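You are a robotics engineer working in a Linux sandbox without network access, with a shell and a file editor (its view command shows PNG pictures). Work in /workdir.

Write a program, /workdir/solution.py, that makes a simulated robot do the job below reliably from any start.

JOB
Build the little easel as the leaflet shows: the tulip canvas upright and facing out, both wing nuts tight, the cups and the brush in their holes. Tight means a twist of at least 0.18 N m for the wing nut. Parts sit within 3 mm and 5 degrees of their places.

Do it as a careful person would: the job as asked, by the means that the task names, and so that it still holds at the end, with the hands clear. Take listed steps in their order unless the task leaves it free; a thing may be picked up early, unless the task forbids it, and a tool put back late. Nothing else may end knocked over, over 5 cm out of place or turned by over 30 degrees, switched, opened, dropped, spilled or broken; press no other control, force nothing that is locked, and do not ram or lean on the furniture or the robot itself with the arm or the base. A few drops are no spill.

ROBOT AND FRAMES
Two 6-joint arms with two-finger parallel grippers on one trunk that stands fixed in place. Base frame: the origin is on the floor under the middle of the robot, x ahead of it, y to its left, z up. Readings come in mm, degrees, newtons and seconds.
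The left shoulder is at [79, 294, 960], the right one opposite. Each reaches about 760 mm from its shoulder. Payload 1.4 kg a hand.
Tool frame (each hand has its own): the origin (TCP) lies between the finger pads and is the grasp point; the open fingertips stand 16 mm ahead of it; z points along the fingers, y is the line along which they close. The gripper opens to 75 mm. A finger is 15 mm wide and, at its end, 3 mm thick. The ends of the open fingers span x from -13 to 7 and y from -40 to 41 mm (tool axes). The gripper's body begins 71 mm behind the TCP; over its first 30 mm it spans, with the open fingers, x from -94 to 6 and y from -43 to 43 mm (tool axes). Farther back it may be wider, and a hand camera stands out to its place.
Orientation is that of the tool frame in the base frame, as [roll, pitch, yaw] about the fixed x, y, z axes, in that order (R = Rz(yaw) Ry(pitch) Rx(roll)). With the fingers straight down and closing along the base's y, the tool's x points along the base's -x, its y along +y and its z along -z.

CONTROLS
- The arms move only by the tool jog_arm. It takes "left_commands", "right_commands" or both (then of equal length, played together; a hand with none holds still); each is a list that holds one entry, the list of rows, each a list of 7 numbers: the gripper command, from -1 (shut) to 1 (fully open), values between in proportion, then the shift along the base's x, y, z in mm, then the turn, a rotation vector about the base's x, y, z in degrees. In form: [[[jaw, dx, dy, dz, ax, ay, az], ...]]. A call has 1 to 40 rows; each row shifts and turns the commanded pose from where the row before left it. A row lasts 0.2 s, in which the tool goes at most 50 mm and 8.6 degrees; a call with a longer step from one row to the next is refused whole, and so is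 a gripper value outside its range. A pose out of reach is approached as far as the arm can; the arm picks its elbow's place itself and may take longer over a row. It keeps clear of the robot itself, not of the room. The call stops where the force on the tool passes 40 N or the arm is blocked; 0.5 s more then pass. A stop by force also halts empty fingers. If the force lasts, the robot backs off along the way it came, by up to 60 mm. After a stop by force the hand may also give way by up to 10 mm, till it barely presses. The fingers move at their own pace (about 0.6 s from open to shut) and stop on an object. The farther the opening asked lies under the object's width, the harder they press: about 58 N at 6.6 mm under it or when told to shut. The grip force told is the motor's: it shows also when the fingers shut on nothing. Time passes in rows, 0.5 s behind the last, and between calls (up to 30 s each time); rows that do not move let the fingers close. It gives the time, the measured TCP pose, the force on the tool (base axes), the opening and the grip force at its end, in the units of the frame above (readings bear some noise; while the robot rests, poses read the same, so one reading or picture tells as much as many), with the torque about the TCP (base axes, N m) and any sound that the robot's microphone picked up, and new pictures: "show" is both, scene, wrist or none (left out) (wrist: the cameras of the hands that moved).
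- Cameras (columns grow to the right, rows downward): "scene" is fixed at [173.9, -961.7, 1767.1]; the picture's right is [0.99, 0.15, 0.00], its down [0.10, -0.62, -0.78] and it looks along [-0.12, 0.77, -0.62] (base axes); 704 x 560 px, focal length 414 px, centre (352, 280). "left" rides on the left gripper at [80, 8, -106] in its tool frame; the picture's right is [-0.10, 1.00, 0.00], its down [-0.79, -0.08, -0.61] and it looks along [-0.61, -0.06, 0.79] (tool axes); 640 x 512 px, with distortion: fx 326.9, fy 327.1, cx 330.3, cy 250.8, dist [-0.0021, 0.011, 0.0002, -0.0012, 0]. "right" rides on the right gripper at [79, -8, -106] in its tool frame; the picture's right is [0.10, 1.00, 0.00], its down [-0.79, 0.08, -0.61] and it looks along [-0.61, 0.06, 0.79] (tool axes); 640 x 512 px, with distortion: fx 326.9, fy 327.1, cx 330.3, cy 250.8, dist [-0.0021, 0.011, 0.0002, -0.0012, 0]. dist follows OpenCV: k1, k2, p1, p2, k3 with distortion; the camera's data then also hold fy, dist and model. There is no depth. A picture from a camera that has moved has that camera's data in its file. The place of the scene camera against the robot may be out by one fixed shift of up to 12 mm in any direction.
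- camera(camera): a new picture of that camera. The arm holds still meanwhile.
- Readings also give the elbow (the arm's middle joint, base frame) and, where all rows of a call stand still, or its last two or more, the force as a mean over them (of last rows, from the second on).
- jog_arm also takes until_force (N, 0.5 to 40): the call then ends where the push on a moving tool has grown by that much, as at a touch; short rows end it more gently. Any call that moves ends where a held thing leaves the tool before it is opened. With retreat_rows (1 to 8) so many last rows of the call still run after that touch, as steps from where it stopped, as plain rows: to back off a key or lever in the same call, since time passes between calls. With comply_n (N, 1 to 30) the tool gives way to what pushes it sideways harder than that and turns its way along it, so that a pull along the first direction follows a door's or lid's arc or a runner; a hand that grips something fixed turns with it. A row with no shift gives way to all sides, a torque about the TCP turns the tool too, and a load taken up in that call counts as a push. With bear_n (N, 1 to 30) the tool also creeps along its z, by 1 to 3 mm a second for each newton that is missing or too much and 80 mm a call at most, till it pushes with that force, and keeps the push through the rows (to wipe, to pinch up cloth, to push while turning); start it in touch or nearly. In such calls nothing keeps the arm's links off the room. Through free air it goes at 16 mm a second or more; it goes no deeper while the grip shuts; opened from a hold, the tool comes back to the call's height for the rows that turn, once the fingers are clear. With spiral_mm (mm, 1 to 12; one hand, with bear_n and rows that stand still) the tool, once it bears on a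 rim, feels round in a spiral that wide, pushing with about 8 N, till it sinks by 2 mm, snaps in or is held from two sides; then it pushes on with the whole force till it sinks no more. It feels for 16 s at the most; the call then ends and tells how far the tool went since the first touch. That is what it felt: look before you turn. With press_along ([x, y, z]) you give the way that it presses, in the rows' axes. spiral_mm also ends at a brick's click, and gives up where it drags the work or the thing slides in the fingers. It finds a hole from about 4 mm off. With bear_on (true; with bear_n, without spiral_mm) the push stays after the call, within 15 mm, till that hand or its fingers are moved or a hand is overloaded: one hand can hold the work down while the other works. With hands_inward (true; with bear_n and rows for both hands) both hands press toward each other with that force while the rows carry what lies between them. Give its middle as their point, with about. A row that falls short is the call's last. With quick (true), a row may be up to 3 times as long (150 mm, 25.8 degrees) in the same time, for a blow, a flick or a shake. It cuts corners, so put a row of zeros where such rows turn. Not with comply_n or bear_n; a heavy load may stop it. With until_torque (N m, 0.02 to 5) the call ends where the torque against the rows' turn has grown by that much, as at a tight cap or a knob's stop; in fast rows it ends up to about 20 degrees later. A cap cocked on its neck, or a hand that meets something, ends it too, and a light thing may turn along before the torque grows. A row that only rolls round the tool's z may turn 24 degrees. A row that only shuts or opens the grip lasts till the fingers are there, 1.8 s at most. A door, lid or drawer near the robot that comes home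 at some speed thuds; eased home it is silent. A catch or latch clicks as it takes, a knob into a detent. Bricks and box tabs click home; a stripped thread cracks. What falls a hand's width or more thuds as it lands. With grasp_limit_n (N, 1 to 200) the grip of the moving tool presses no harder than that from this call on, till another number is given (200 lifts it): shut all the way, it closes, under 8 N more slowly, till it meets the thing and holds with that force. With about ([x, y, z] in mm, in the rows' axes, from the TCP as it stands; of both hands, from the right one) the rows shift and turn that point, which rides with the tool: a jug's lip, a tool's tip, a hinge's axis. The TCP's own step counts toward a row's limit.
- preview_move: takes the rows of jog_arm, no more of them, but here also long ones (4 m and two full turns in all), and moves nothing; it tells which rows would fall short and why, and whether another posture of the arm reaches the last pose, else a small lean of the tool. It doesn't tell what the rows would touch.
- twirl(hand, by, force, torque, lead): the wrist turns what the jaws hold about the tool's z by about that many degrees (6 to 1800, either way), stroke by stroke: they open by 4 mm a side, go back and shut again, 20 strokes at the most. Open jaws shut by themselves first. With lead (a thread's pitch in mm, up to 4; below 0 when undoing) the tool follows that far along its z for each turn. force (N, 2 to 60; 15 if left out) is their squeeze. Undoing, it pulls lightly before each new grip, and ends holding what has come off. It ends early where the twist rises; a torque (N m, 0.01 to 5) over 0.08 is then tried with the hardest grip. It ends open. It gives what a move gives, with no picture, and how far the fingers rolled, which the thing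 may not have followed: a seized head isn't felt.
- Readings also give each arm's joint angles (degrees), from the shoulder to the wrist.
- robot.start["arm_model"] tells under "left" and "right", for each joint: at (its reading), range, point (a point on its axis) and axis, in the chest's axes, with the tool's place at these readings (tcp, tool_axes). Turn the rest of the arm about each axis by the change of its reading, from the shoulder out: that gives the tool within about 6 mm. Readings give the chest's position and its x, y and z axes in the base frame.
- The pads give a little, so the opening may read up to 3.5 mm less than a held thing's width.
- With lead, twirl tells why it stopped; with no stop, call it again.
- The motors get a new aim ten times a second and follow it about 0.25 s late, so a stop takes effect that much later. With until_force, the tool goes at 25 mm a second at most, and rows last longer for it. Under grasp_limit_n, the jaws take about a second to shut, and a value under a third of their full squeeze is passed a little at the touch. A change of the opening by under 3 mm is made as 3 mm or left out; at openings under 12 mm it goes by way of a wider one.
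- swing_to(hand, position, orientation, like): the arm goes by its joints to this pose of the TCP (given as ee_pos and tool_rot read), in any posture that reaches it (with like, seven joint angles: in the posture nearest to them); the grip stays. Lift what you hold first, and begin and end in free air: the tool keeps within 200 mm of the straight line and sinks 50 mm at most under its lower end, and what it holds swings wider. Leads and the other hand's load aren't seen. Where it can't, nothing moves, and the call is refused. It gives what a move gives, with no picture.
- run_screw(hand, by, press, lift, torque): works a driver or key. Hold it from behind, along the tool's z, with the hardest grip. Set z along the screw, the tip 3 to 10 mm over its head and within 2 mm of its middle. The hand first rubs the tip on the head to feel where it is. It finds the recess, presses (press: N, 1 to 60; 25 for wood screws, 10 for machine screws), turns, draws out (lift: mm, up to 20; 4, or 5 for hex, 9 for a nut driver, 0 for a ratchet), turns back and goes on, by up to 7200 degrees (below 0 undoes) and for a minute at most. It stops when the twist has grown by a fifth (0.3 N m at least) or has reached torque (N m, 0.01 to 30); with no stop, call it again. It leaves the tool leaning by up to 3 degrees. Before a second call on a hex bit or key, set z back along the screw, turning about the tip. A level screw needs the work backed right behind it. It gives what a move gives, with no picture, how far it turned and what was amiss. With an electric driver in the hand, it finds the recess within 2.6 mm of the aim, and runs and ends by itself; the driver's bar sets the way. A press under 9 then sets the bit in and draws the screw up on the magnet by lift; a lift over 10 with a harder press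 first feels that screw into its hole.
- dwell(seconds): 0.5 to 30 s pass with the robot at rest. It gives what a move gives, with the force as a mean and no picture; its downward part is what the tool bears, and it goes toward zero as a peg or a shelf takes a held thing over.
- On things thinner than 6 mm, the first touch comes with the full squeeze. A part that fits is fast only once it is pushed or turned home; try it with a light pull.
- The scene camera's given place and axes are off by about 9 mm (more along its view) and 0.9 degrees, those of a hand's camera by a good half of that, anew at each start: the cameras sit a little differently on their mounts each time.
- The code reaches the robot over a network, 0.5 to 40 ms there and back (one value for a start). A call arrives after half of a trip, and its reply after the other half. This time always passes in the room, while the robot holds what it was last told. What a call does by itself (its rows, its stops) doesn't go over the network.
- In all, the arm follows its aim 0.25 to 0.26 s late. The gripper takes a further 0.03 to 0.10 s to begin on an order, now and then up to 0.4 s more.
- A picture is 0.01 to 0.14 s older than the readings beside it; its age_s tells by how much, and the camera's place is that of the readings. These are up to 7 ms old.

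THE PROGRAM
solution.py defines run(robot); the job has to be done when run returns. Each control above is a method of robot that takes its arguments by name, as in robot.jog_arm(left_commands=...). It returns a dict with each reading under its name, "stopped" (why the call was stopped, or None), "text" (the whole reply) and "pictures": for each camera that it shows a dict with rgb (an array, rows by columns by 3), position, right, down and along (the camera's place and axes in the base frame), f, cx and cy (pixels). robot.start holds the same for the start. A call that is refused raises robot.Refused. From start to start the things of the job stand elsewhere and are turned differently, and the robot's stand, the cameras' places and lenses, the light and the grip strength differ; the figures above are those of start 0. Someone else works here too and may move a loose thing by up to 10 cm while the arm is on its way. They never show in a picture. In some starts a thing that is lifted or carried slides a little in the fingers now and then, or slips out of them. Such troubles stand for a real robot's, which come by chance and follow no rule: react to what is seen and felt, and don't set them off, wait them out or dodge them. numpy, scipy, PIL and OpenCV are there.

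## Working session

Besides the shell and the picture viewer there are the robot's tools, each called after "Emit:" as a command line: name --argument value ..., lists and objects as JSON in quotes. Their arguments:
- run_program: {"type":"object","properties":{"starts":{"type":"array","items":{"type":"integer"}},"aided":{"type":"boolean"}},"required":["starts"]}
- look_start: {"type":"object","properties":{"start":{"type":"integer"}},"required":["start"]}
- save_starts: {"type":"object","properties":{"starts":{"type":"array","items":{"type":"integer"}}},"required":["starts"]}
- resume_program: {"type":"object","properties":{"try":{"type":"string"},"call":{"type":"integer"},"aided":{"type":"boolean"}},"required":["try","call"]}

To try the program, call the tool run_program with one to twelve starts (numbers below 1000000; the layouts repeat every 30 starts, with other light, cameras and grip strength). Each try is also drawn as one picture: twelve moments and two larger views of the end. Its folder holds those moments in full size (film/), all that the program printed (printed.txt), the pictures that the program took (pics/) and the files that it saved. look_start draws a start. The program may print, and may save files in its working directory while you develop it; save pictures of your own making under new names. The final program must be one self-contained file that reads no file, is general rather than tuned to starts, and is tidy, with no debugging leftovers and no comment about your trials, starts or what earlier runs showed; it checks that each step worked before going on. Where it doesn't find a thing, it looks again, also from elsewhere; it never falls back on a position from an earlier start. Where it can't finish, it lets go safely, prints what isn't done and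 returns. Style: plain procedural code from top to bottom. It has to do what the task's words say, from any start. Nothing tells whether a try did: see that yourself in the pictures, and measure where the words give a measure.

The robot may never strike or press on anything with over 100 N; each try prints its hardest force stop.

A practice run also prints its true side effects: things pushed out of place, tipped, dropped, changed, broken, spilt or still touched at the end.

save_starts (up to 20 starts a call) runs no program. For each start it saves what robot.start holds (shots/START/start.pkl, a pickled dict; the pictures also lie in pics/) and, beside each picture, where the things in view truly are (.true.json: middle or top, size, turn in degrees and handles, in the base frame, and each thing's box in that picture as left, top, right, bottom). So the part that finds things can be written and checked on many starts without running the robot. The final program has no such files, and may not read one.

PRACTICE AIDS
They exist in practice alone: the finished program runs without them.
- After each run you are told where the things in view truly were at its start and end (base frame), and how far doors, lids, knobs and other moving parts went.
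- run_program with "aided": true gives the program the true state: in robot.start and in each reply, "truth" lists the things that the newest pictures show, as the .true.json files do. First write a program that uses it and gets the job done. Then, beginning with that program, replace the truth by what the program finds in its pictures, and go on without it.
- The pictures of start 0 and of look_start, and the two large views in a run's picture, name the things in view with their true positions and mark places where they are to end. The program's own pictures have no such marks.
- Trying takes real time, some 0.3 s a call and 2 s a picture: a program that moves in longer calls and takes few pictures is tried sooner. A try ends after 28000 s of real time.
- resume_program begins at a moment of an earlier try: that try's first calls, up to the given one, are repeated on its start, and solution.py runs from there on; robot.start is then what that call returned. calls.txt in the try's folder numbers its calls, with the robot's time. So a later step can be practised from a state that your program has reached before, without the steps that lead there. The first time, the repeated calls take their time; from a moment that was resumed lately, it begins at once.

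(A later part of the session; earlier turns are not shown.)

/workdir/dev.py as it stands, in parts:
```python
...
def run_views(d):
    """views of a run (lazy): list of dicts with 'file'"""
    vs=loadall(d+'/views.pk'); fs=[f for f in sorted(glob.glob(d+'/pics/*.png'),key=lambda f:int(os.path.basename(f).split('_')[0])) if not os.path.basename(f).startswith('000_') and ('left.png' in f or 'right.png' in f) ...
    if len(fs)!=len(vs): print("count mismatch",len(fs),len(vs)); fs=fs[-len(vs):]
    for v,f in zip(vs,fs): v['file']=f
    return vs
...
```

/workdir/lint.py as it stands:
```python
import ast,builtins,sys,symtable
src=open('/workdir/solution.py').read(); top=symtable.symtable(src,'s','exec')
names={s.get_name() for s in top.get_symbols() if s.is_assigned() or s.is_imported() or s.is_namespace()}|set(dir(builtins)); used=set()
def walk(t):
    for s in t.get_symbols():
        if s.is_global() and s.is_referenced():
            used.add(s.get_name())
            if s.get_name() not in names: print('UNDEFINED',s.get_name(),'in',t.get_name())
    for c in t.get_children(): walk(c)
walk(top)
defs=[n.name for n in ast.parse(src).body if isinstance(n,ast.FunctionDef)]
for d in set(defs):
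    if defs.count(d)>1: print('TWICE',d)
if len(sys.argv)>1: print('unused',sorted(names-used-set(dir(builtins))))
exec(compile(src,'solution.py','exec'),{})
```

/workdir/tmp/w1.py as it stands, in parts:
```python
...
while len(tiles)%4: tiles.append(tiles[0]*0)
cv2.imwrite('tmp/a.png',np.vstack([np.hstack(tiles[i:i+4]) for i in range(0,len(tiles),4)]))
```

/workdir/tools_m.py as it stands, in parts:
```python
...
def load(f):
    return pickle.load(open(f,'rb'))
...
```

```bash
cd /workdir && export OMP_NUM_THREADS=1 && rm -rf src_bak12 && cp -r src src_bak12 && python strip.py && python lint.py; grep -n "log(\|log_\|checkpoint\|truth\|pickle\|open(" solution.py | grep -v "np.log" | head; grep -n "print(" solution.py; head -30 solution.py; timeout 400 python replay.py runs/056_start359 120 2>&1 | tail -3 | cut -c1-200; cp solution.py tmp/solution_057.py; ls -d runs/*start3[6-9]? 2>/dev/null
```

```text
never read in press_home {'hands'}
2806 lines, longest 150
2110:# Each colour's log(red / green) and log(blue / green), less the table's, and how far each may stray from that.
2169:def footprint(model, pose, border):
2194:        score = cv2.filter2D(seen, -1, footprint(model, rz(yaw) @ rest, 3))
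2798:        print('The easel is built.')
2800:        print('Stopped because', trouble, '- still to be fitted:', ', '.join(step['kind'] for step in steps_left()))
"""Builds the easel of the leaflet with two soft arms and the cameras on their hands.

The program learns the arms' errors and finds the parts, slides the base to where every step is within reach, and fits
the parts in the leaflet's order. Each part is guided by both cameras, and seen in its place before the next is taken.
"""
import contextlib
import functools
import itertools

import cv2
import numpy as np
from scipy.ndimage import minimum_filter1d
from scipy.spatial import ConvexHull
from scipy.spatial.transform import Rotation

GAMMA = 2.2
TABLE = 740.0
UP = np.array([0.0, 0.0, 1.0])
DOWN = np.diag([-1.0, 1.0, -1.0])
SIDE = {'left': 1.0, 'right': -1.0}
OTHER = {'left': 'right', 'right': 'left'}
Q_LOW = np.array([-148.0, -88.0, 30.0, -88.0, 2.0, -118.0])
Q_HIGH = np.array([173.0, 118.0, 175.0, 88.0, 178.0, 118.0])
STIFFNESS = np.array([1.4, 1.4, 1.4, 0.175, 0.175, 0.175])
WRIST = np.array([-44.0, 0.0, -166.3])
S = {}  # All that is known of the robot and the table; see begin().


# ---------------------------------------------------------------- rigid motions (mm, degrees; all take stacks)

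ended: limit
calls 121 of 1076 done 0 largest difference 0.00
```

```bash
cd /workdir && cmp solution.py tmp/solution_057.py && python -c "import ast;ast.parse(open('solution.py').read());print('parses')" && ls runs | tail -3
```

```text
parses
056_start352
056_start357
056_start359
```

Emit:
run_program --starts '[364,365,367,368,370,372,374,379,384,388]'

```text
start 364: the program ran to its end; ended at 2115 s after 1092 calls; force stops 0; side effects: none; picture: runs/057_start364/film.png
truly, at the start (base frame, mm): easel base middle [488.0, 27.0, 753.0], turned -89.0 degrees; canvas ledge middle [477.0, -227.0, 753.0], turned -84.0 degrees; tulip canvas middle [575.0, 260.0, 790.0], turned -90.0 degrees; canvas clamp middle [501.0, 309.0, 746.0], turned -70.0 degrees; easel crossbar middle [337.0, -176.0, 746.0], turned 16.0 degrees; red paintbrush middle [565.0, -180.0, 809.0], turned -90.0 degrees; easel upright middle [402.0, 289.0, 748.0], turned 94.0 degrees; ledge peg middle [305.0, -79.0, 747.0], turned 93.0 degrees; washer middle [565.0, -235.0, 757.0], turned -90.0 degrees; dipper cup middle [632.0, -301.0, 761.0], turned -129.0 degrees; easel upright middle [299.0, 178.0, 748.0], turned 102.0 degrees; ledge peg middle [638.0, 48.0, 747.0], turned -147.0 degrees; washer middle [567.0, -278.0, 757.0], turned -85.0 degrees; dipper cup middle [337.0, -303.0, 761.0], turned 111.0 degrees; wing nut middle [314.0, 10.0, 748.0], turned -101.0 degrees
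truly, at the end (base frame, mm): easel base middle [433.0, 22.0, 753.0], turned -90.0 degrees; canvas ledge middle [457.0, 22.0, 807.0], turned -90.0 degrees; tulip canvas middle [449.0, 22.0, 853.0], turned -90.0 degrees; canvas clamp middle [453.0, 22.0, 904.0], turned -90.0 degrees; easel crossbar middle [468.0, 22.0, 932.0], turned 91.0 degrees; red paintbrush middle [385.0, -80.0, 811.0], turned -73.0 degrees; easel upright middle [468.0, -32.0, 849.0], turned 88.0 degrees; ledge peg middle [458.0, -32.0, 788.0], turned -91.0 degrees; dipper cup middle [382.0, 66.0, 767.0], turned -129.0 degrees; easel upright middle [467.0, 77.0, 848.0], turned 89.0 degrees; ledge peg middle [458.0, 78.0, 788.0], turned -93.0 degrees; dipper cup middle [382.0, -23.0, 767.0], turned 51.0 degrees
The easel is built.

start 365: the program ran to its end; ended at 3684 s after 1436 calls; force stops 1, the hardest at 89 N; side effects: none; picture: runs/057_start365/film.png
truly, at the start (base frame, mm): easel base middle [423.0, 169.0, 753.0], turned -91.0 degrees; canvas ledge middle [390.0, -211.0, 753.0], turned 95.0 degrees; tulip canvas middle [475.0, 410.0, 790.0], turned -90.0 degrees; canvas clamp middle [384.0, 415.0, 746.0], turned -88.0 degrees; easel crossbar middle [249.0, -235.0, 746.0], turned -14.0 degrees; red paintbrush middle [465.0, -30.0, 809.0], turned -90.0 degrees; easel upright middle [294.0, 431.0, 748.0], turned 92.0 degrees; ledge peg middle [277.0, 245.0, 747.0], turned -64.0 degrees; washer middle [458.0, -87.0, 757.0], turned -87.0 degrees; dipper cup middle [201.0, 190.0, 761.0], turned -31.0 degrees; easel upright middle [177.0, 420.0, 748.0], turned 91.0 degrees; ledge peg middle [231.0, 44.0, 747.0], turned 92.0 degrees; washer middle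 [465.0, -130.0, 757.0], turned -90.0 degrees; dipper cup middle [539.0, -142.0, 761.0], turned -98.0 degrees; wing nut middle [536.0, -18.0, 748.0], turned 127.0 degrees; wing nut middle [278.0, -153.0, 748.0], turned 22.0 degrees
truly, at the end (base frame, mm): easel base middle [416.0, 104.0, 753.0], turned -119.0 degrees; canvas ledge middle [437.0, 93.0, 807.0], turned -120.0 degrees; tulip canvas middle [430.0, 96.0, 853.0], turned -120.0 degrees; canvas clamp middle [433.0, 95.0, 904.0], turned -120.0 degrees; easel crossbar middle [446.0, 87.0, 932.0], turned 60.0 degrees; red paintbrush middle [465.0, -30.0, 809.0], turned -90.0 degrees; easel upright middle [419.0, 39.0, 848.0], turned 61.0 degrees; dipper cup middle [393.0, 502.0, 761.0], turned -84.0 degrees; easel upright middle [473.0, 135.0, 848.0], turned 59.0 degrees; ledge peg middle [465.0, 140.0, 788.0], turned -122.0 degrees
Stopped because the nut 1 was not found - still to be fitted: nut, cup, cup, brush

start 367: the program ran to its end; ended at 1959 s after 975 calls; force stops 0; side effects: none; picture: runs/057_start367/film.png
truly, at the start (base frame, mm): easel base middle [464.0, 17.0, 753.0], turned -93.0 degrees; canvas ledge middle [448.0, -232.0, 753.0], turned -88.0 degrees; tulip canvas middle [525.0, 260.0, 790.0], turned -90.0 degrees; canvas clamp middle [447.0, 290.0, 746.0], turned -101.0 degrees; easel crossbar middle [378.0, -230.0, 746.0], turned -97.0 degrees; red paintbrush middle [515.0, -180.0, 809.0], turned -90.0 degrees; easel upright middle [363.0, 266.0, 748.0], turned 90.0 degrees; ledge peg middle [224.0, 92.0, 747.0], turned -125.0 degrees; washer middle [515.0, -235.0, 757.0], turned -90.0 degrees; dipper cup middle [327.0, -392.0, 761.0],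 turned -169.0 degrees; easel upright middle [243.0, 271.0, 748.0], turned 82.0 degrees; ledge peg middle [262.0, -147.0, 747.0], turned -157.0 degrees; washer middle [515.0, -280.0, 757.0], turned -90.0 degrees; dipper cup middle [391.0, -393.0, 761.0], turned 119.0 degrees; wing nut middle [322.0, -28.0, 748.0], turned 109.0 degrees; wing nut middle [310.0, -216.0, 748.0], turned -80.0 degrees
truly, at the end (base frame, mm): easel base middle [432.0, 29.0, 753.0], turned -90.0 degrees; canvas ledge middle [457.0, 29.0, 807.0], turned -90.0 degrees; tulip canvas middle [448.0, 30.0, 853.0], turned -90.0 degrees; canvas clamp middle [452.0, 29.0, 904.0], turned -90.0 degrees; easel crossbar middle [467.0, 29.0, 932.0], turned -89.0 degrees; red paintbrush middle [385.0, -73.0, 811.0], turned -28.0 degrees; easel upright middle [468.0, -26.0, 848.0], turned 88.0 degrees; ledge peg middle [459.0, -26.0, 788.0], turned -92.0 degrees; dipper cup middle [383.0, 73.0, 767.0], turned 147.0 degrees; easel upright middle [467.0, 84.0, 848.0], turned 90.0 degrees; ledge peg middle [458.0, 84.0, 788.0], turned -91.0 degrees; washer middle [467.0, 84.0, 939.0], turned -9.0 degrees; dipper cup middle [383.0, -17.0, 767.0], turned 75.0 degrees; wing nut middle [467.0, 84.0, 948.0], turned 156.0 degrees
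The easel is built.

start 368: the program ran to its end; ended at 1317 s after 571 calls; force stops 0; side effects: none; picture: runs/057_start368/film.png
truly, at the start (base frame, mm): easel base middle [519.0, -6.0, 753.0], turned 11.0 degrees; canvas ledge middle [440.0, -260.0, 753.0], turned -17.0 degrees; tulip canvas middle [575.0, 260.0, 790.0], turned -90.0 degrees; canvas clamp middle [497.0, 245.0, 746.0], turned -84.0 degrees; easel crossbar middle [708.0, -353.0, 746.0], turned 79.0 degrees; red paintbrush middle [565.0, -180.0, 809.0], turned -90.0 degrees; easel upright middle [415.0, 229.0, 748.0], turned 86.0 degrees; ledge peg middle [343.0, -25.0, 747.0], turned 84.0 degrees; washer middle [565.0, -235.0, 757.0], turned -90.0 degrees; dipper cup middle [309.0, -113.0, 761.0], turned 134.0 degrees; easel upright middle [307.0, 161.0, 748.0], turned 72.0 degrees; ledge peg middle [300.0, -222.0, 747.0], turned -98.0 degrees; washer middle [565.0, -280.0, 757.0], turned -90.0 degrees; dipper cup middle [454.0, -420.0, 761.0], turned -73.0 degrees; wing nut middle [364.0, -142.0, 748.0], turned 9.0 degrees; wing nut middle [422.0, -141.0, 748.0], turned -122.0 degrees
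truly, at the end (base frame, mm): easel base middle [398.0, 52.0, 753.0], turned -119.0 degrees; canvas ledge middle [419.0, 41.0, 807.0], turned -118.0 degrees; tulip canvas middle [412.0, 45.0, 853.0], turned -118.0 degrees; canvas clamp middle [416.0, 43.0, 904.0], turned -119.0 degrees; easel crossbar middle [708.0, -353.0, 746.0], turned 79.0 degrees; red paintbrush middle [565.0, -180.0, 809.0], turned -90.0 degrees; easel upright middle [403.0, -13.0, 848.0], turned 61.0 degrees; washer middle [565.0, -235.0, 757.0], turned -90.0 degrees; dipper cup middle [441.0, 539.0, 761.0], turned -120.0 degrees; washer middle [565.0, -280.0, 757.0], turned -90.0 degrees; dipper cup middle [454.0, -420.0, 761.0], turned -73.0 degrees; wing nut middle [443.0, -522.0, 748.0], turned -42.0 degrees
Stopped because the crossbar is out of reach - still to be fitted: crossbar, washer, washer, nut, nut, cup, cup, brush

start 370: the program ran to its end; ended at 2184 s after 1084 calls; force stops 0; side effects: none; picture: runs/057_start370/film.png
truly, at the start (base frame, mm): easel base middle [471.0, 70.0, 753.0], turned -86.0 degrees; canvas ledge middle [441.0, -352.0, 753.0], turned 15.0 degrees; tulip canvas middle [475.0, 310.0, 790.0], turned -90.0 degrees; canvas clamp middle [380.0, 350.0, 746.0], turned 89.0 degrees; easel crossbar middle [269.0, -129.0, 746.0], turned -24.0 degrees; red paintbrush middle [465.0, -130.0, 809.0], turned -90.0 degrees; easel upright middle [305.0, 338.0, 748.0], turned 90.0 degrees; ledge peg middle [339.0, 66.0, 747.0], turned -1.0 degrees; dipper cup middle [322.0, -221.0, 761.0], turned -3.0 degrees; easel upright middle [230.0, 369.0, 748.0], turned 85.0 degrees; ledge peg middle [272.0, 63.0, 747.0], turned 132.0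 degrees; washer middle [465.0, -230.0, 757.0], turned -90.0 degrees; dipper cup middle [537.0, -236.0, 761.0], turned 31.0 degrees; wing nut middle [170.0, 121.0, 748.0], turned -42.0 degrees; wing nut middle [194.0, 53.0, 748.0], turned -7.0 degrees; leaflet middle [699.0, 94.0, 873.0], turned -86.0 degrees
truly, at the end (base frame, mm): easel base middle [395.0, 53.0, 753.0], turned -104.0 degrees; canvas ledge middle [419.0, 47.0, 807.0], turned -104.0 degrees; tulip canvas middle [410.0, 51.0, 853.0], turned -104.0 degrees; canvas clamp middle [415.0, 48.0, 904.0], turned -104.0 degrees; easel crossbar middle [429.0, 43.0, 932.0], turned 76.0 degrees; red paintbrush middle [323.0, -34.0, 811.0], turned -94.0 degrees; easel upright middle [415.0, -9.0, 848.0], turned 73.0 degrees; ledge peg middle [434.0, 100.0, 788.0], turned -106.0 degrees; washer middle [415.0, -9.0, 939.0], turned -54.0 degrees; dipper cup middle [336.0, 21.0, 767.0], turned 12.0 degrees; easel upright middle [443.0, 97.0, 848.0], turned 75.0 degrees; ledge peg middle [406.0, -7.0, 788.0], turned -106.0 degrees; dipper cup middle [359.0, 109.0, 767.0], turned 33.0 degrees; wing nut middle [415.0, -9.0, 948.0], turned -88.0 degrees
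The easel is built.

start 372: the program ran to its end; ended at 1925 s after 1004 calls; force stops 0; side effects: none; picture: runs/057_start372/film.png
truly, at the start (base frame, mm): easel base middle [442.0, 33.0, 753.0], turned -95.0 degrees; canvas ledge middle [453.0, -378.0, 753.0], turned -170.0 degrees; tulip canvas middle [525.0, 260.0, 790.0], turned -90.0 degrees; canvas clamp middle [425.0, 306.0, 746.0], turned -88.0 degrees; easel crossbar middle [387.0, -197.0, 746.0], turned -70.0 degrees; red paintbrush middle [515.0, -180.0, 809.0], turned -90.0 degrees; easel upright middle [355.0, 288.0, 748.0], turned 90.0 degrees; ledge peg middle [604.0, 104.0, 747.0], turned -9.0 degrees; washer middle [515.0, -235.0, 757.0], turned -90.0 degrees; dipper cup middle [224.0, -307.0, 761.0], turned 78.0 degrees; easel upright middle [259.0, 248.0, 748.0], turned 87.0 degrees; ledge peg middle [593.0, -50.0, 747.0], turned 120.0 degrees; washer middle [515.0, -280.0, 757.0], turned -90.0 degrees; dipper cup middle [309.0, -138.0, 761.0], turned -17.0 degrees; wing nut middle [276.0, -245.0, 748.0], turned 26.0 degrees; wing nut middle [218.0, 48.0, 748.0], turned 23.0 degrees
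truly, at the end (base frame, mm): easel base middle [403.0, 17.0, 753.0], turned -96.0 degrees; canvas ledge middle [427.0, 15.0, 807.0], turned -96.0 degrees; tulip canvas middle [419.0, 16.0, 853.0], turned -96.0 degrees; canvas clamp middle [423.0, 16.0, 904.0], turned -96.0 degrees; easel crossbar middle [438.0, 14.0, 932.0], turned -95.0 degrees; red paintbrush middle [345.0, -80.0, 811.0], turned -33.0 degrees; easel upright middle [443.0, 69.0, 848.0], turned 83.0 degrees; washer middle [433.0, -41.0, 939.0], turned -15.0 degrees; dipper cup middle [349.0, -23.0, 767.0], turned -138.0 degrees; easel upright middle [432.0, -40.0, 849.0], turned 82.0 degrees; ledge peg middle [423.0, -39.0, 788.0], turned -97.0 degrees; dipper cup middle [357.0, 66.0, 767.0], turned 10.0 degrees; wing nut middle [432.0, -40.0, 948.0], turned -93.0 degrees
The easel is built.

start 374: the program ran to its end; ended at 1986 s after 1005 calls; force stops 0; side effects: none; picture: runs/057_start374/film.png
truly, at the start (base frame, mm): easel base middle [451.0, -48.0, 753.0], turned -90.0 degrees; canvas ledge middle [453.0, -332.0, 753.0], turned -90.0 degrees; tulip canvas middle [525.0, 210.0, 790.0], turned -90.0 degrees; canvas clamp middle [445.0, 211.0, 746.0], turned -93.0 degrees; easel crossbar middle [315.0, -281.0, 746.0], turned -85.0 degrees; red paintbrush middle [515.0, -230.0, 809.0], turned -90.0 degrees; easel upright middle [365.0, 224.0, 748.0], turned 94.0 degrees; ledge peg middle [605.0, 94.0, 747.0], turned -128.0 degrees; washer middle [505.0, -286.0, 757.0], turned -97.0 degrees; dipper cup middle [324.0, -128.0, 761.0], turned 56.0 degrees; easel upright middle [269.0, 270.0, 748.0], turned 89.0 degrees; ledge peg middle [224.0, -39.0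, 747.0], turned -155.0 degrees; washer middle [515.0, -330.0, 757.0], turned -90.0 degrees; dipper cup middle [431.0, -471.0, 761.0], turned 26.0 degrees; wing nut middle [241.0, 104.0, 748.0], turned 29.0 degrees; wing nut middle [297.0, -16.0, 748.0], turned -62.0 degrees
truly, at the end (base frame, mm): easel base middle [405.0, -41.0, 753.0], turned -90.0 degrees; canvas ledge middle [429.0, -41.0, 807.0], turned -90.0 degrees; tulip canvas middle [421.0, -42.0, 853.0], turned -90.0 degrees; canvas clamp middle [425.0, -41.0, 904.0], turned -90.0 degrees; easel crossbar middle [440.0, -41.0, 932.0], turned -89.0 degrees; red paintbrush middle [358.0, -144.0, 811.0], turned -90.0 degrees; washer middle [441.0, -97.0, 939.0], turned -7.0 degrees; dipper cup middle [356.0, 3.0, 767.0], turned 99.0 degrees; easel upright middle [440.0, -96.0, 848.0], turned 88.0 degrees; ledge peg middle [431.0, -96.0, 788.0], turned -91.0 degrees; dipper cup middle [355.0, -86.0, 767.0], turned 72.0 degrees; wing nut middle [440.0, -96.0, 948.0], turned -109.0 degrees
The easel is built.

start 379: the program ran to its end; ended at 2169 s after 1099 calls; force stops 0; side effects: none; picture: runs/057_start379/film.png
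truly, at the start (base frame, mm): easel base middle [476.0, 111.0, 753.0], turned -90.0 degrees; canvas ledge middle [555.0, -254.0, 753.0], turned 9.0 degrees; tulip canvas middle [525.0, 360.0, 790.0], turned -90.0 degrees; canvas clamp middle [436.0, 405.0, 746.0], turned -96.0 degrees; easel crossbar middle [386.0, -240.0, 746.0], turned -114.0 degrees; red paintbrush middle [515.0, -80.0, 809.0], turned -90.0 degrees; easel upright middle [346.0, 380.0, 748.0], turned 93.0 degrees; ledge peg middle [418.0, -48.0, 747.0], turned 75.0 degrees; washer middle [506.0, -134.0, 757.0], turned -97.0 degrees; dipper cup middle [410.0, -122.0, 761.0], turned -85.0 degrees; easel upright middle [236.0, 332.0, 748.0], turned 86.0 degrees; ledge peg middle [301.0, 183.0, 747.0], turned -98.0 degrees; washer middle [515.0, -180.0, 757.0], turned -90.0 degrees; dipper cup middle [279.0, -246.0, 761.0], turned 80.0 degrees; wing nut middle [343.0, 43.0, 748.0], turned -84.0 degrees; leaflet middle [691.0, 36.0, 873.0], turned -88.0 degrees
truly, at the end (base frame, mm): easel base middle [388.0, 37.0, 753.0], turned -92.0 degrees; canvas ledge middle [412.0, 36.0, 807.0], turned -92.0 degrees; tulip canvas middle [403.0, 37.0, 853.0], turned -91.0 degrees; canvas clamp middle [408.0, 36.0, 904.0], turned -92.0 degrees; easel crossbar middle [423.0, 35.0, 932.0], turned -91.0 degrees; red paintbrush middle [337.0, -64.0, 811.0], turned -77.0 degrees; easel upright middle [421.0, -19.0, 848.0], turned 86.0 degrees; ledge peg middle [412.0, -19.0, 788.0], turned -94.0 degrees; washer middle [421.0, -20.0, 939.0], turned -7.0 degrees; dipper cup middle [340.0, 84.0, 767.0], turned 94.0 degrees; easel upright middle [425.0, 90.0, 849.0], turned 87.0 degrees; ledge peg middle [416.0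, 91.0, 788.0], turned -92.0 degrees; dipper cup middle [336.0, -7.0, 767.0], turned 139.0 degrees; wing nut middle [425.0, 90.0, 948.0], turned -25.0 degrees; wing nut middle [421.0, -19.0, 948.0], turned -160.0 degrees
The easel is built.

start 384: the program ran to its end; ended at 2616 s after 1342 calls; force stops 1, the hardest at 40 N; side effects: none; picture: runs/057_start384/film.png
truly, at the start (base frame, mm): easel base middle [431.0, -74.0, 753.0], turned 179.0 degrees; canvas ledge middle [439.0, -522.0, 753.0], turned 75.0 degrees; tulip canvas middle [525.0, 110.0, 790.0], turned -90.0 degrees; canvas clamp middle [450.0, 120.0, 746.0], turned -95.0 degrees; easel crossbar middle [304.0, -448.0, 746.0], turned -72.0 degrees; red paintbrush middle [515.0, -330.0, 809.0], turned -90.0 degrees; easel upright middle [358.0, 162.0, 748.0], turned 82.0 degrees; ledge peg middle [621.0, 71.0, 747.0], turned -87.0 degrees; washer middle [515.0, -385.0, 757.0], turned -90.0 degrees; dipper cup middle [466.0, -224.0, 761.0], turned -36.0 degrees; easel upright middle [249.0, 170.0, 748.0], turned 84.0 degrees; ledge peg middle [221.0, -76.0, 747.0], turned -162.0 degrees; washer middle [515.0, -430.0, 757.0], turned -90.0 degrees; dipper cup middle [261.0, -145.0, 761.0], turned -8.0 degrees; wing nut middle [334.0, -214.0, 748.0], turned -128.0 degrees; wing nut middle [268.0, -54.0, 748.0], turned 70.0 degrees
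truly, at the end (base frame, mm): easel base middle [417.0, -76.0, 753.0], turned -81.0 degrees; canvas ledge middle [441.0, -72.0, 807.0], turned -81.0 degrees; tulip canvas middle [433.0, -74.0, 853.0], turned -81.0 degrees; canvas clamp middle [437.0, -73.0, 904.0], turned -81.0 degrees; easel crossbar middle [452.0, -71.0, 932.0], turned -80.0 degrees; red paintbrush middle [387.0, -186.0, 811.0], turned -62.0 degrees; easel upright middle [460.0, -125.0, 848.0], turned 97.0 degrees; washer middle [461.0, -125.0, 939.0], turned -1.0 degrees; dipper cup middle [361.0, -40.0, 767.0], turned -162.0 degrees; ledge peg middle [451.0, -126.0, 788.0], turned -82.0 degrees; dipper cup middle [375.0, -128.0, 767.0], turned -112.0 degrees; wing nut middle [460.0, -125.0, 948.0], turned -27.0 degrees
The easel is built.

start 388: the program ran to its end; ended at 2630 s after 1191 calls; force stops 0; side effects: none; picture: runs/057_start388/film.png
truly, at the start (base frame, mm): easel base middle [408.0, 125.0, 753.0], turned -92.0 degrees; canvas ledge middle [374.0, -158.0, 753.0], turned -90.0 degrees; tulip canvas middle [475.0, 360.0, 790.0], turned -90.0 degrees; canvas clamp middle [383.0, 451.0, 746.0], turned -93.0 degrees; easel crossbar middle [223.0, -58.0, 746.0], turned -81.0 degrees; red paintbrush middle [465.0, -80.0, 809.0], turned -90.0 degrees; easel upright middle [300.0, 385.0, 748.0], turned 86.0 degrees; ledge peg middle [219.0, 211.0, 747.0], turned -126.0 degrees; washer middle [465.0, -135.0, 757.0], turned -90.0 degrees; dipper cup middle [304.0, -215.0, 761.0], turned -165.0 degrees; easel upright middle [187.0, 381.0, 748.0], turned 89.0 degrees; ledge peg middle [191.0, 57.0, 747.0], turned 6.0 degrees; dipper cup middle [214.0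, -180.0, 761.0], turned -79.0 degrees; wing nut middle [532.0, 199.0, 748.0], turned -43.0 degrees; wing nut middle [284.0, 166.0, 748.0], turned -64.0 degrees; leaflet middle [672.0, 211.0, 873.0], turned -89.0 degrees
truly, at the end (base frame, mm): easel base middle [405.0, 176.0, 753.0], turned -71.0 degrees; canvas ledge middle [428.0, 184.0, 808.0], turned -71.0 degrees; tulip canvas middle [420.0, 183.0, 853.0], turned -71.0 degrees; canvas clamp middle [424.0, 183.0, 904.0], turned -71.0 degrees; red paintbrush middle [393.0, 66.0, 811.0], turned -88.0 degrees; dipper cup middle [342.0, 203.0, 767.0], turned -43.0 degrees; easel upright middle [420.0, 239.0, 848.0], turned 107.0 degrees; dipper cup middle [372.0, 117.0, 767.0], turned 110.0 degrees
The easel is built.
```

```bash
cd /workdir; ls runs/057_start365 runs/057_start365/film; ls runs/057_start365/pics | wc -l; ls runs/057_start365/pics | tail -4; cat runs/057_start365/pics/$(ls runs/057_start365/pics | grep json | tail -1) | head -c 900; echo; for s in 364 365 367 368 370 372 374 379 384 388; do echo $s $(grep -c swing runs/057_start$s/calls.txt) $(grep swing runs/057_start$s/calls.txt | cut -d' ' -f1 | tr '\n' ' ' | cut -c1-150); done; grep -v "s jog_arm$\|s camera$\|s swing_to$" runs/057_start365/calls.txt | head
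```

```text
runs/057_start365:
calls.txt
film
film.png
pics
printed.txt
solution.py

runs/057_start365/film:
00_0s.png
01_52s.png
02_185s.png
03_321s.png
04_515s.png
05_817s.png
06_1248s.png
07_1541s.png
08_1902s.png
09_2339s.png
10_3050s.png
11_3684s.png
742
988_left.json
988_left.png
994_left.json
994_left.png
{"position": [368.2, 37.5, 1017.2], "right": [-0.6366, 0.7692, -0.0568], "down": [0.2278, 0.258, 0.9389], "along": [0.7368, 0.5847, -0.3396], "f": 326.9, "cx": 330.3, "cy": 250.8, "fy": 327.1, "dist": [-0.0021, 0.011, 0.0002, -0.0012, 0], "model": "radial", "age_s": 0.03}
364 2 768 962
365 3 215 1024 1077
367 3 671 856 965
368 4 109 129 131 133
370 3 774 965 1074
372 3 699 888 994
374 3 684 869 995
379 4 396 790 976 1089
384 21 101 115 770 960 972 984 1006 1017 1029 1051 1067 1079 1101 1117 1129 1146 1157 1169 1191 1203 1219
388 10 69 71 73 75 77 79 250 842 1048 1182
```

View /workdir/runs/057_start365/film.png

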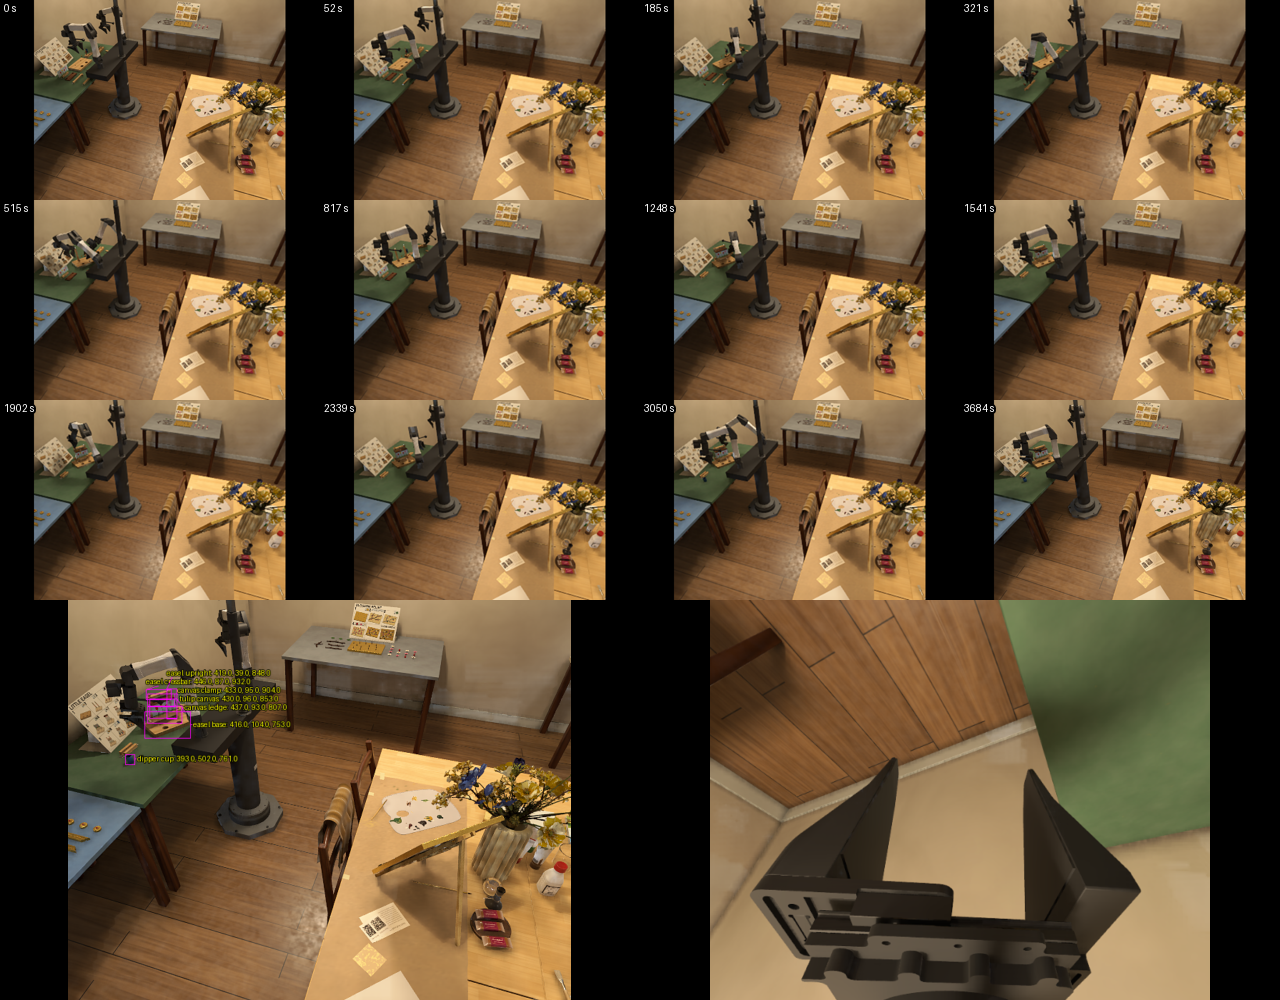

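```bash
cd /workdir; cat > tmp/sheet.py <<'E'
# contact sheet of a run's pictures: python tmp/sheet.py RUN first last [cols] [width]
import sys,glob,os,cv2,json,numpy as np
d='runs/'+sys.argv[1]; a,b=int(sys.argv[2]),int(sys.argv[3]); cols=int(sys.argv[4]) if len(sys.argv)>4 else 4; w=int(sys.argv[5]) if len(sys.argv)>5 else 400
fs=sorted((int(os.path.basename(f).split('_')[0]),f) for f in glob.glob(d+'/pics/*.png')); tiles=[]
for n,f in fs:
    if a<=n<=b:
        im=np.ascontiguousarray(cv2.resize(cv2.imread(f),(w,int(w*.8)),interpolation=cv2.INTER_AREA)[::-1,::-1]); p=json.load(open(f[:-3]+'json'))['position']
        cv2.putText(im,'%s %s'%(os.path.basename(f)[:-4],np.round(p).astype(int).tolist()),(3,14),0,0.45,(255,255,0),1); tiles.append(im)
print(len(tiles))
while len(tiles)%cols: tiles.append(tiles[0]*0)
cv2.imwrite('tmp/a.png',np.vstack([np.hstack(tiles[i:i+cols]) for i in range(0,len(tiles),cols)]))
E
ls runs/057_start365/pics | grep png | sed 's/_.*//' | sort -n | awk '$1>1020 && $1<1130' | tr '\n' ' '; echo; sed -n '1040,1090p' runs/057_start365/calls.txt | awk '{printf "%s:%s%s ",$1,$2,substr($4,1,1)}'; python tmp/sheet.py 057_start365 1040 1092
```

```text
1032 1034 1054 1056 1077 1079 1089 1091 1101 1102 1103 1105 1108 1110 1115 1117 1120 1123 1127 1129 
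1040:2146.2j 1041:2146.3c 1042:2146.4c 1043:2146.5c 1044:2149.1j 1045:2149.1c 1046:2155.3j 1047:2160.7j 1048:2160.7c 1049:2165.9j 1050:2165.9c 1051:2170.9j 1052:2172.4j 1053:2178.2j 1054:2185.2j 1055:2185.2c 1056:2188.2j 1057:2188.2c 1058:2196.2j 1059:2202.0j 1060:2202.1c 1061:2210.2j 1062:2213.1j 1063:2213.1c 1064:2218.4j 1065:2222.2j 1066:2222.2c 1067:2229.6j 1068:2229.6c 1069:2236.1j 1070:2238.9j 1071:2238.9c 1072:2244.2j 1073:2249.8j 1074:2249.8c 1075:2258.1j 1076:2265.5j 1077:2266.2s 1078:2268.6j 1079:2268.6c 1080:2279.0j 1081:2282.7j 1082:2282.7c 1083:2289.0j 1084:2295.3j 1085:2295.3c 1086:2299.8j 1087:2299.8c 1088:2304.5j 1089:2304.5c 1090:2313.8j 6
```

View /workdir/tmp/a.png

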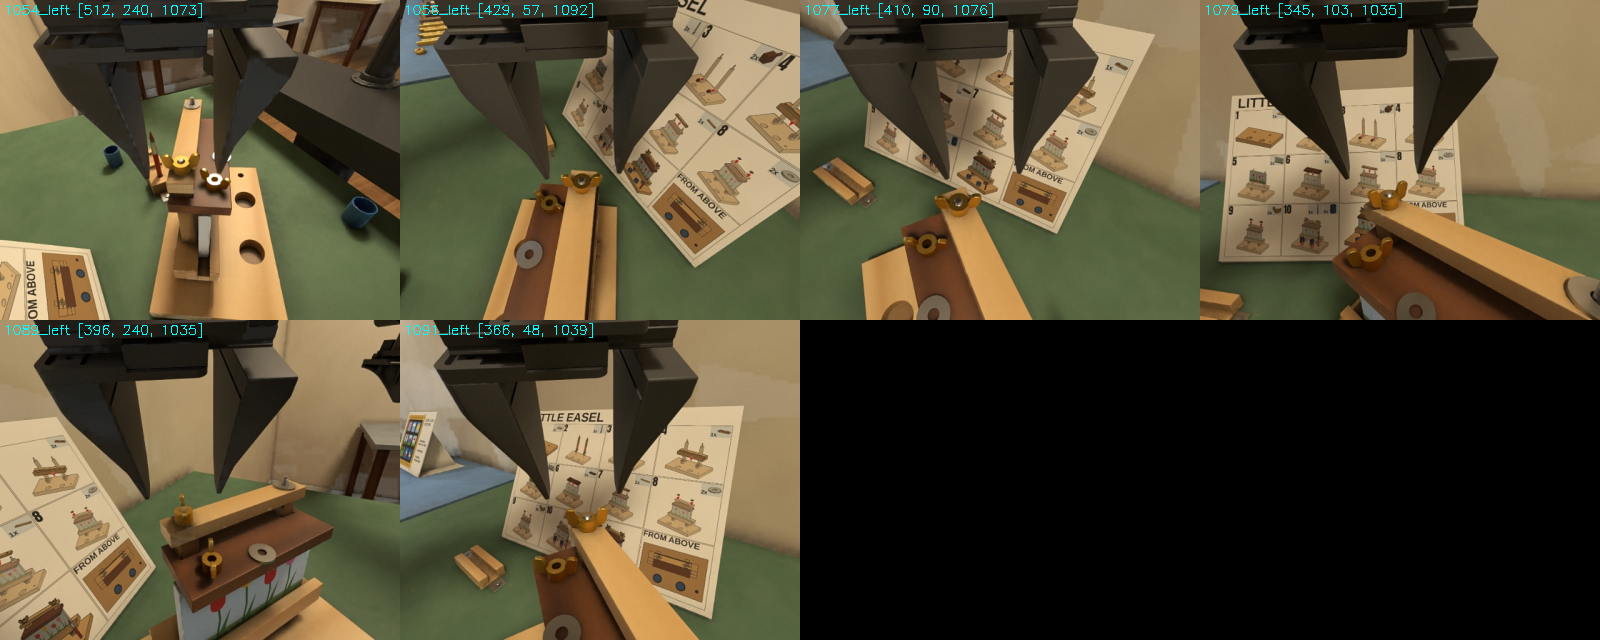

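```bash
cd /workdir && ls runs/057_start365/pics | grep png | sed 's/.png//; s/_left/l/; s/_right/r/' | sort -n | awk '$1+0>640 && $1+0<1060' | tr '\n' ' '; python tmp/sheet.py 057_start365 780 1034 6 266
```

```text
641r 650l 651r 655l 656r 662l 666l 678l 679r 681l 682r 688l 689r 695l 698l 709l 710r 713l 714r 717l 718r 722l 723r 726l 727r 732l 733r 736l 737r 744l 748l 753l 760l 765l 768r 772l 774l 776l 778l 797l 799l 808l 809r 811l 812r 816l 817r 821l 822r 825l 826r 833l 839l 845l 850l 856l 861l 866l 872l 878l 883l 888l 894l 899l 905l 910l 915l 920l 926l 931l 936l 941l 947l 953l 958l 963l 968l 973l 978l 983l 988l 994l 1001l 1010l 1012l 1032l 1034l 1054l 1056l 48
```

View /workdir/tmp/a.png

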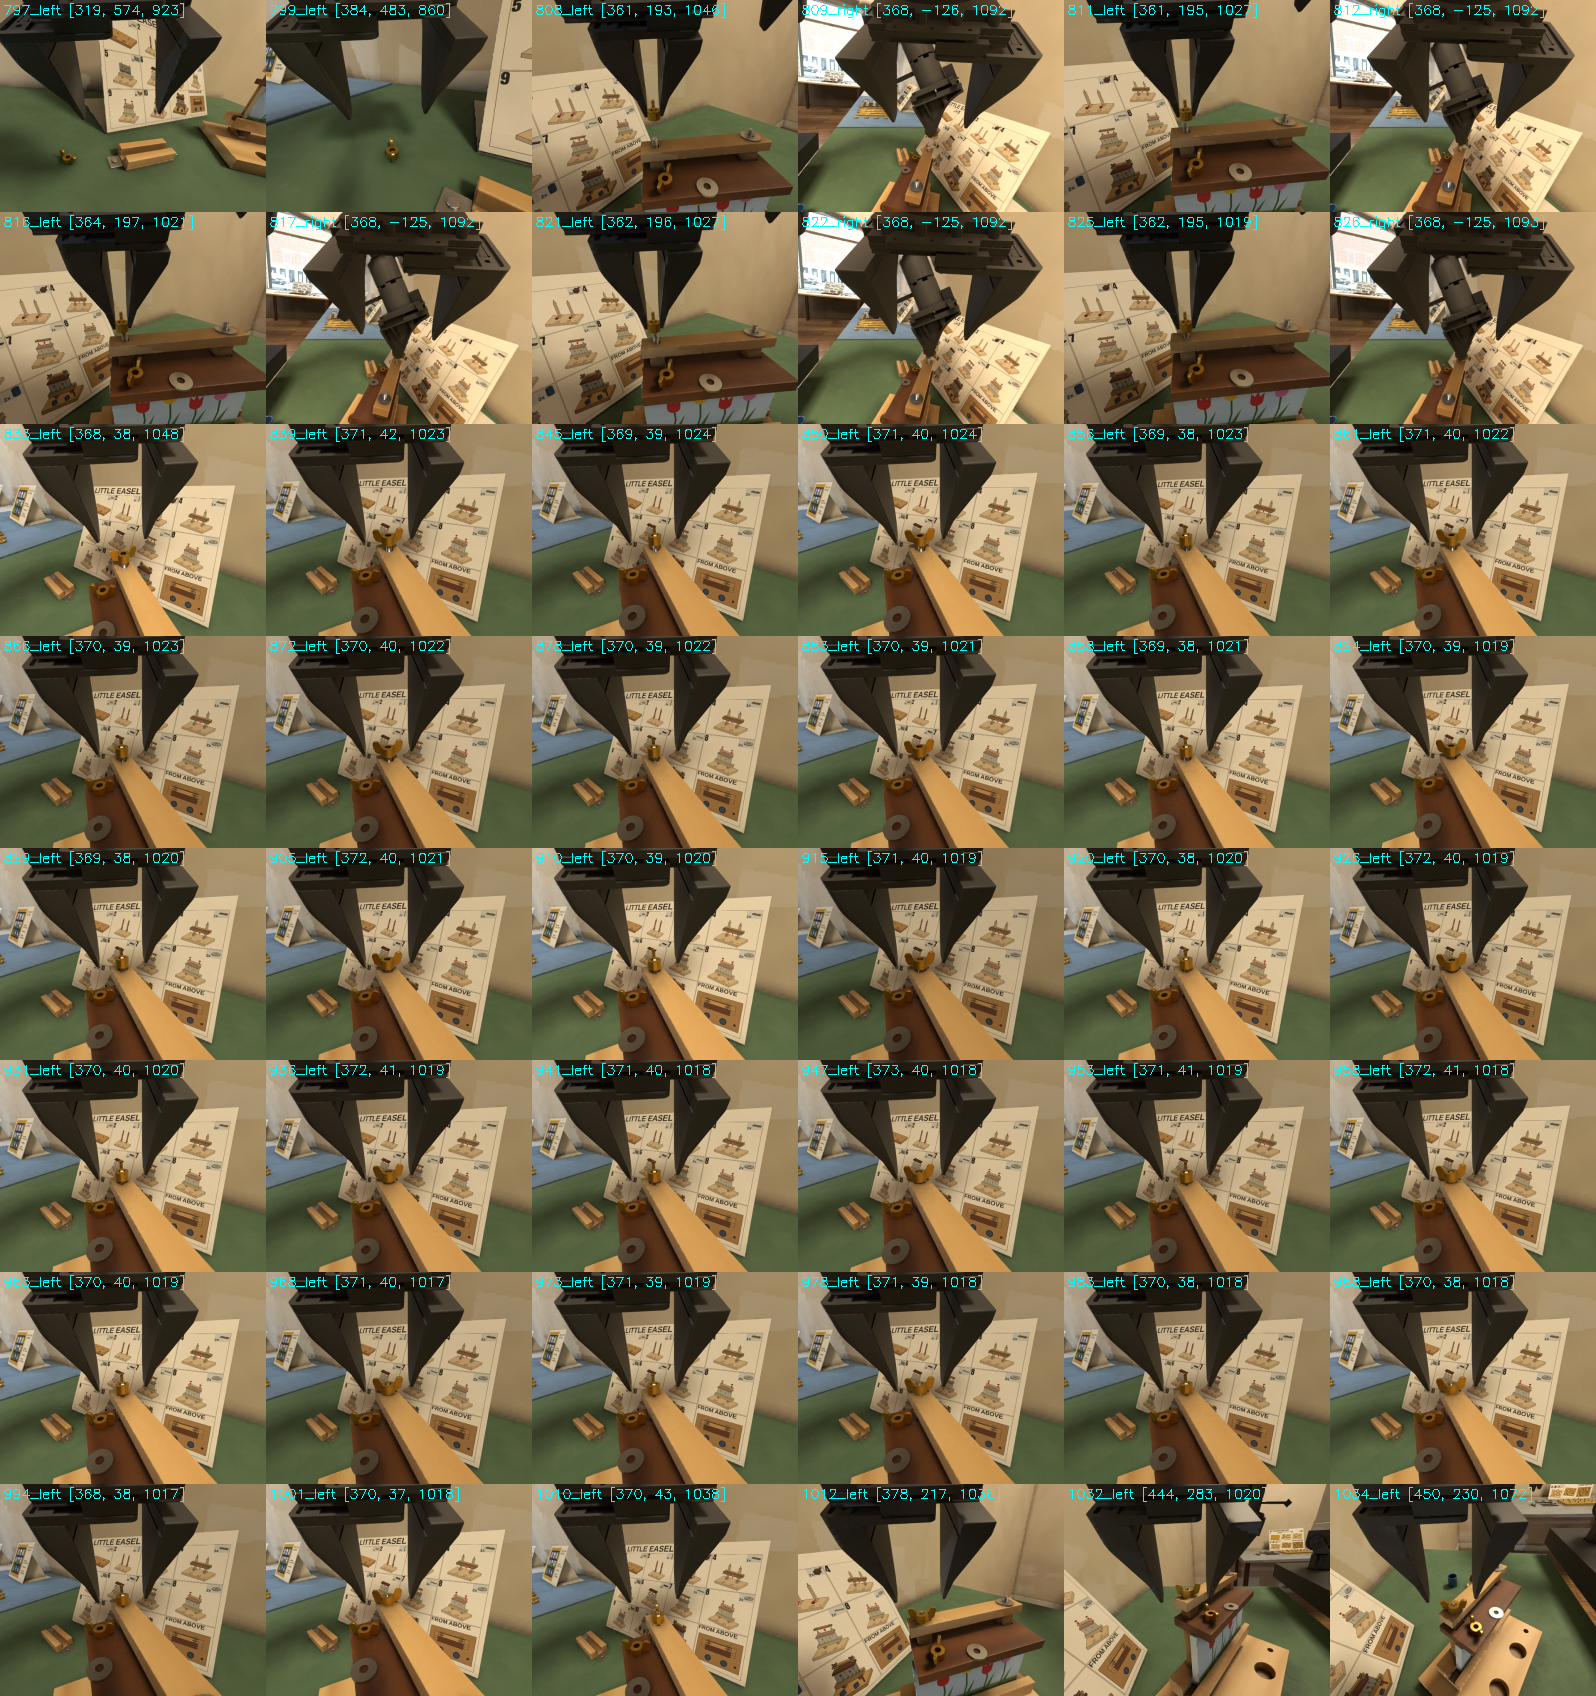

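```bash
cd /workdir; ls; ls runs | tail -30; wc -l src/*.py solution.py
```

```text
build.sh
dev.py
fake.py
jc.py
layouts
layouts_old
lg.py
lg.sh
lint.py
pics
replay.py
runs
sf.py
shots
sim.py
simall.sh
solution.py
src
src_bak1
src_bak10
src_bak11
src_bak12
src_bak2
src_bak3
src_bak4
src_bak5
src_bak6
src_bak7
src_bak8
src_bak9
src_old
start0
strip.py
tmp
tools_m.py
win.sh
zoom.py
055_start311
055_start315
055_start318
055_start321
055_start323
055_start325
055_start326
055_start329
055_start330
055_start339
056_start331
056_start332
056_start336
056_start343
056_start346
056_start347
056_start348
056_start352
056_start357
056_start359
057_start364
057_start365
057_start367
057_start368
057_start370
057_start372
057_start374
057_start379
057_start384
057_start388
   253 src/ctl.py
    28 src/dev0.py
    29 src/dev1.py
    65 src/dev2.py
    21 src/dev3.py
     9 src/dev4.py
    45 src/devlog.py
   306 src/find.py
   413 src/job.py
   190 src/kin.py
    63 src/models.py
    64 src/parts.py
   140 src/plan.py
    20 src/t1.py
    59 src/t2.py
    24 src/t3.py
    16 src/t4.py
     7 src/t5.py
    33 src/t6.py
    53 src/t7.py
    26 src/t8.py
    28 src/t9.py
   262 src/vis.py
  1173 src/work.py
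  2805 solution.py
  6132 total
```

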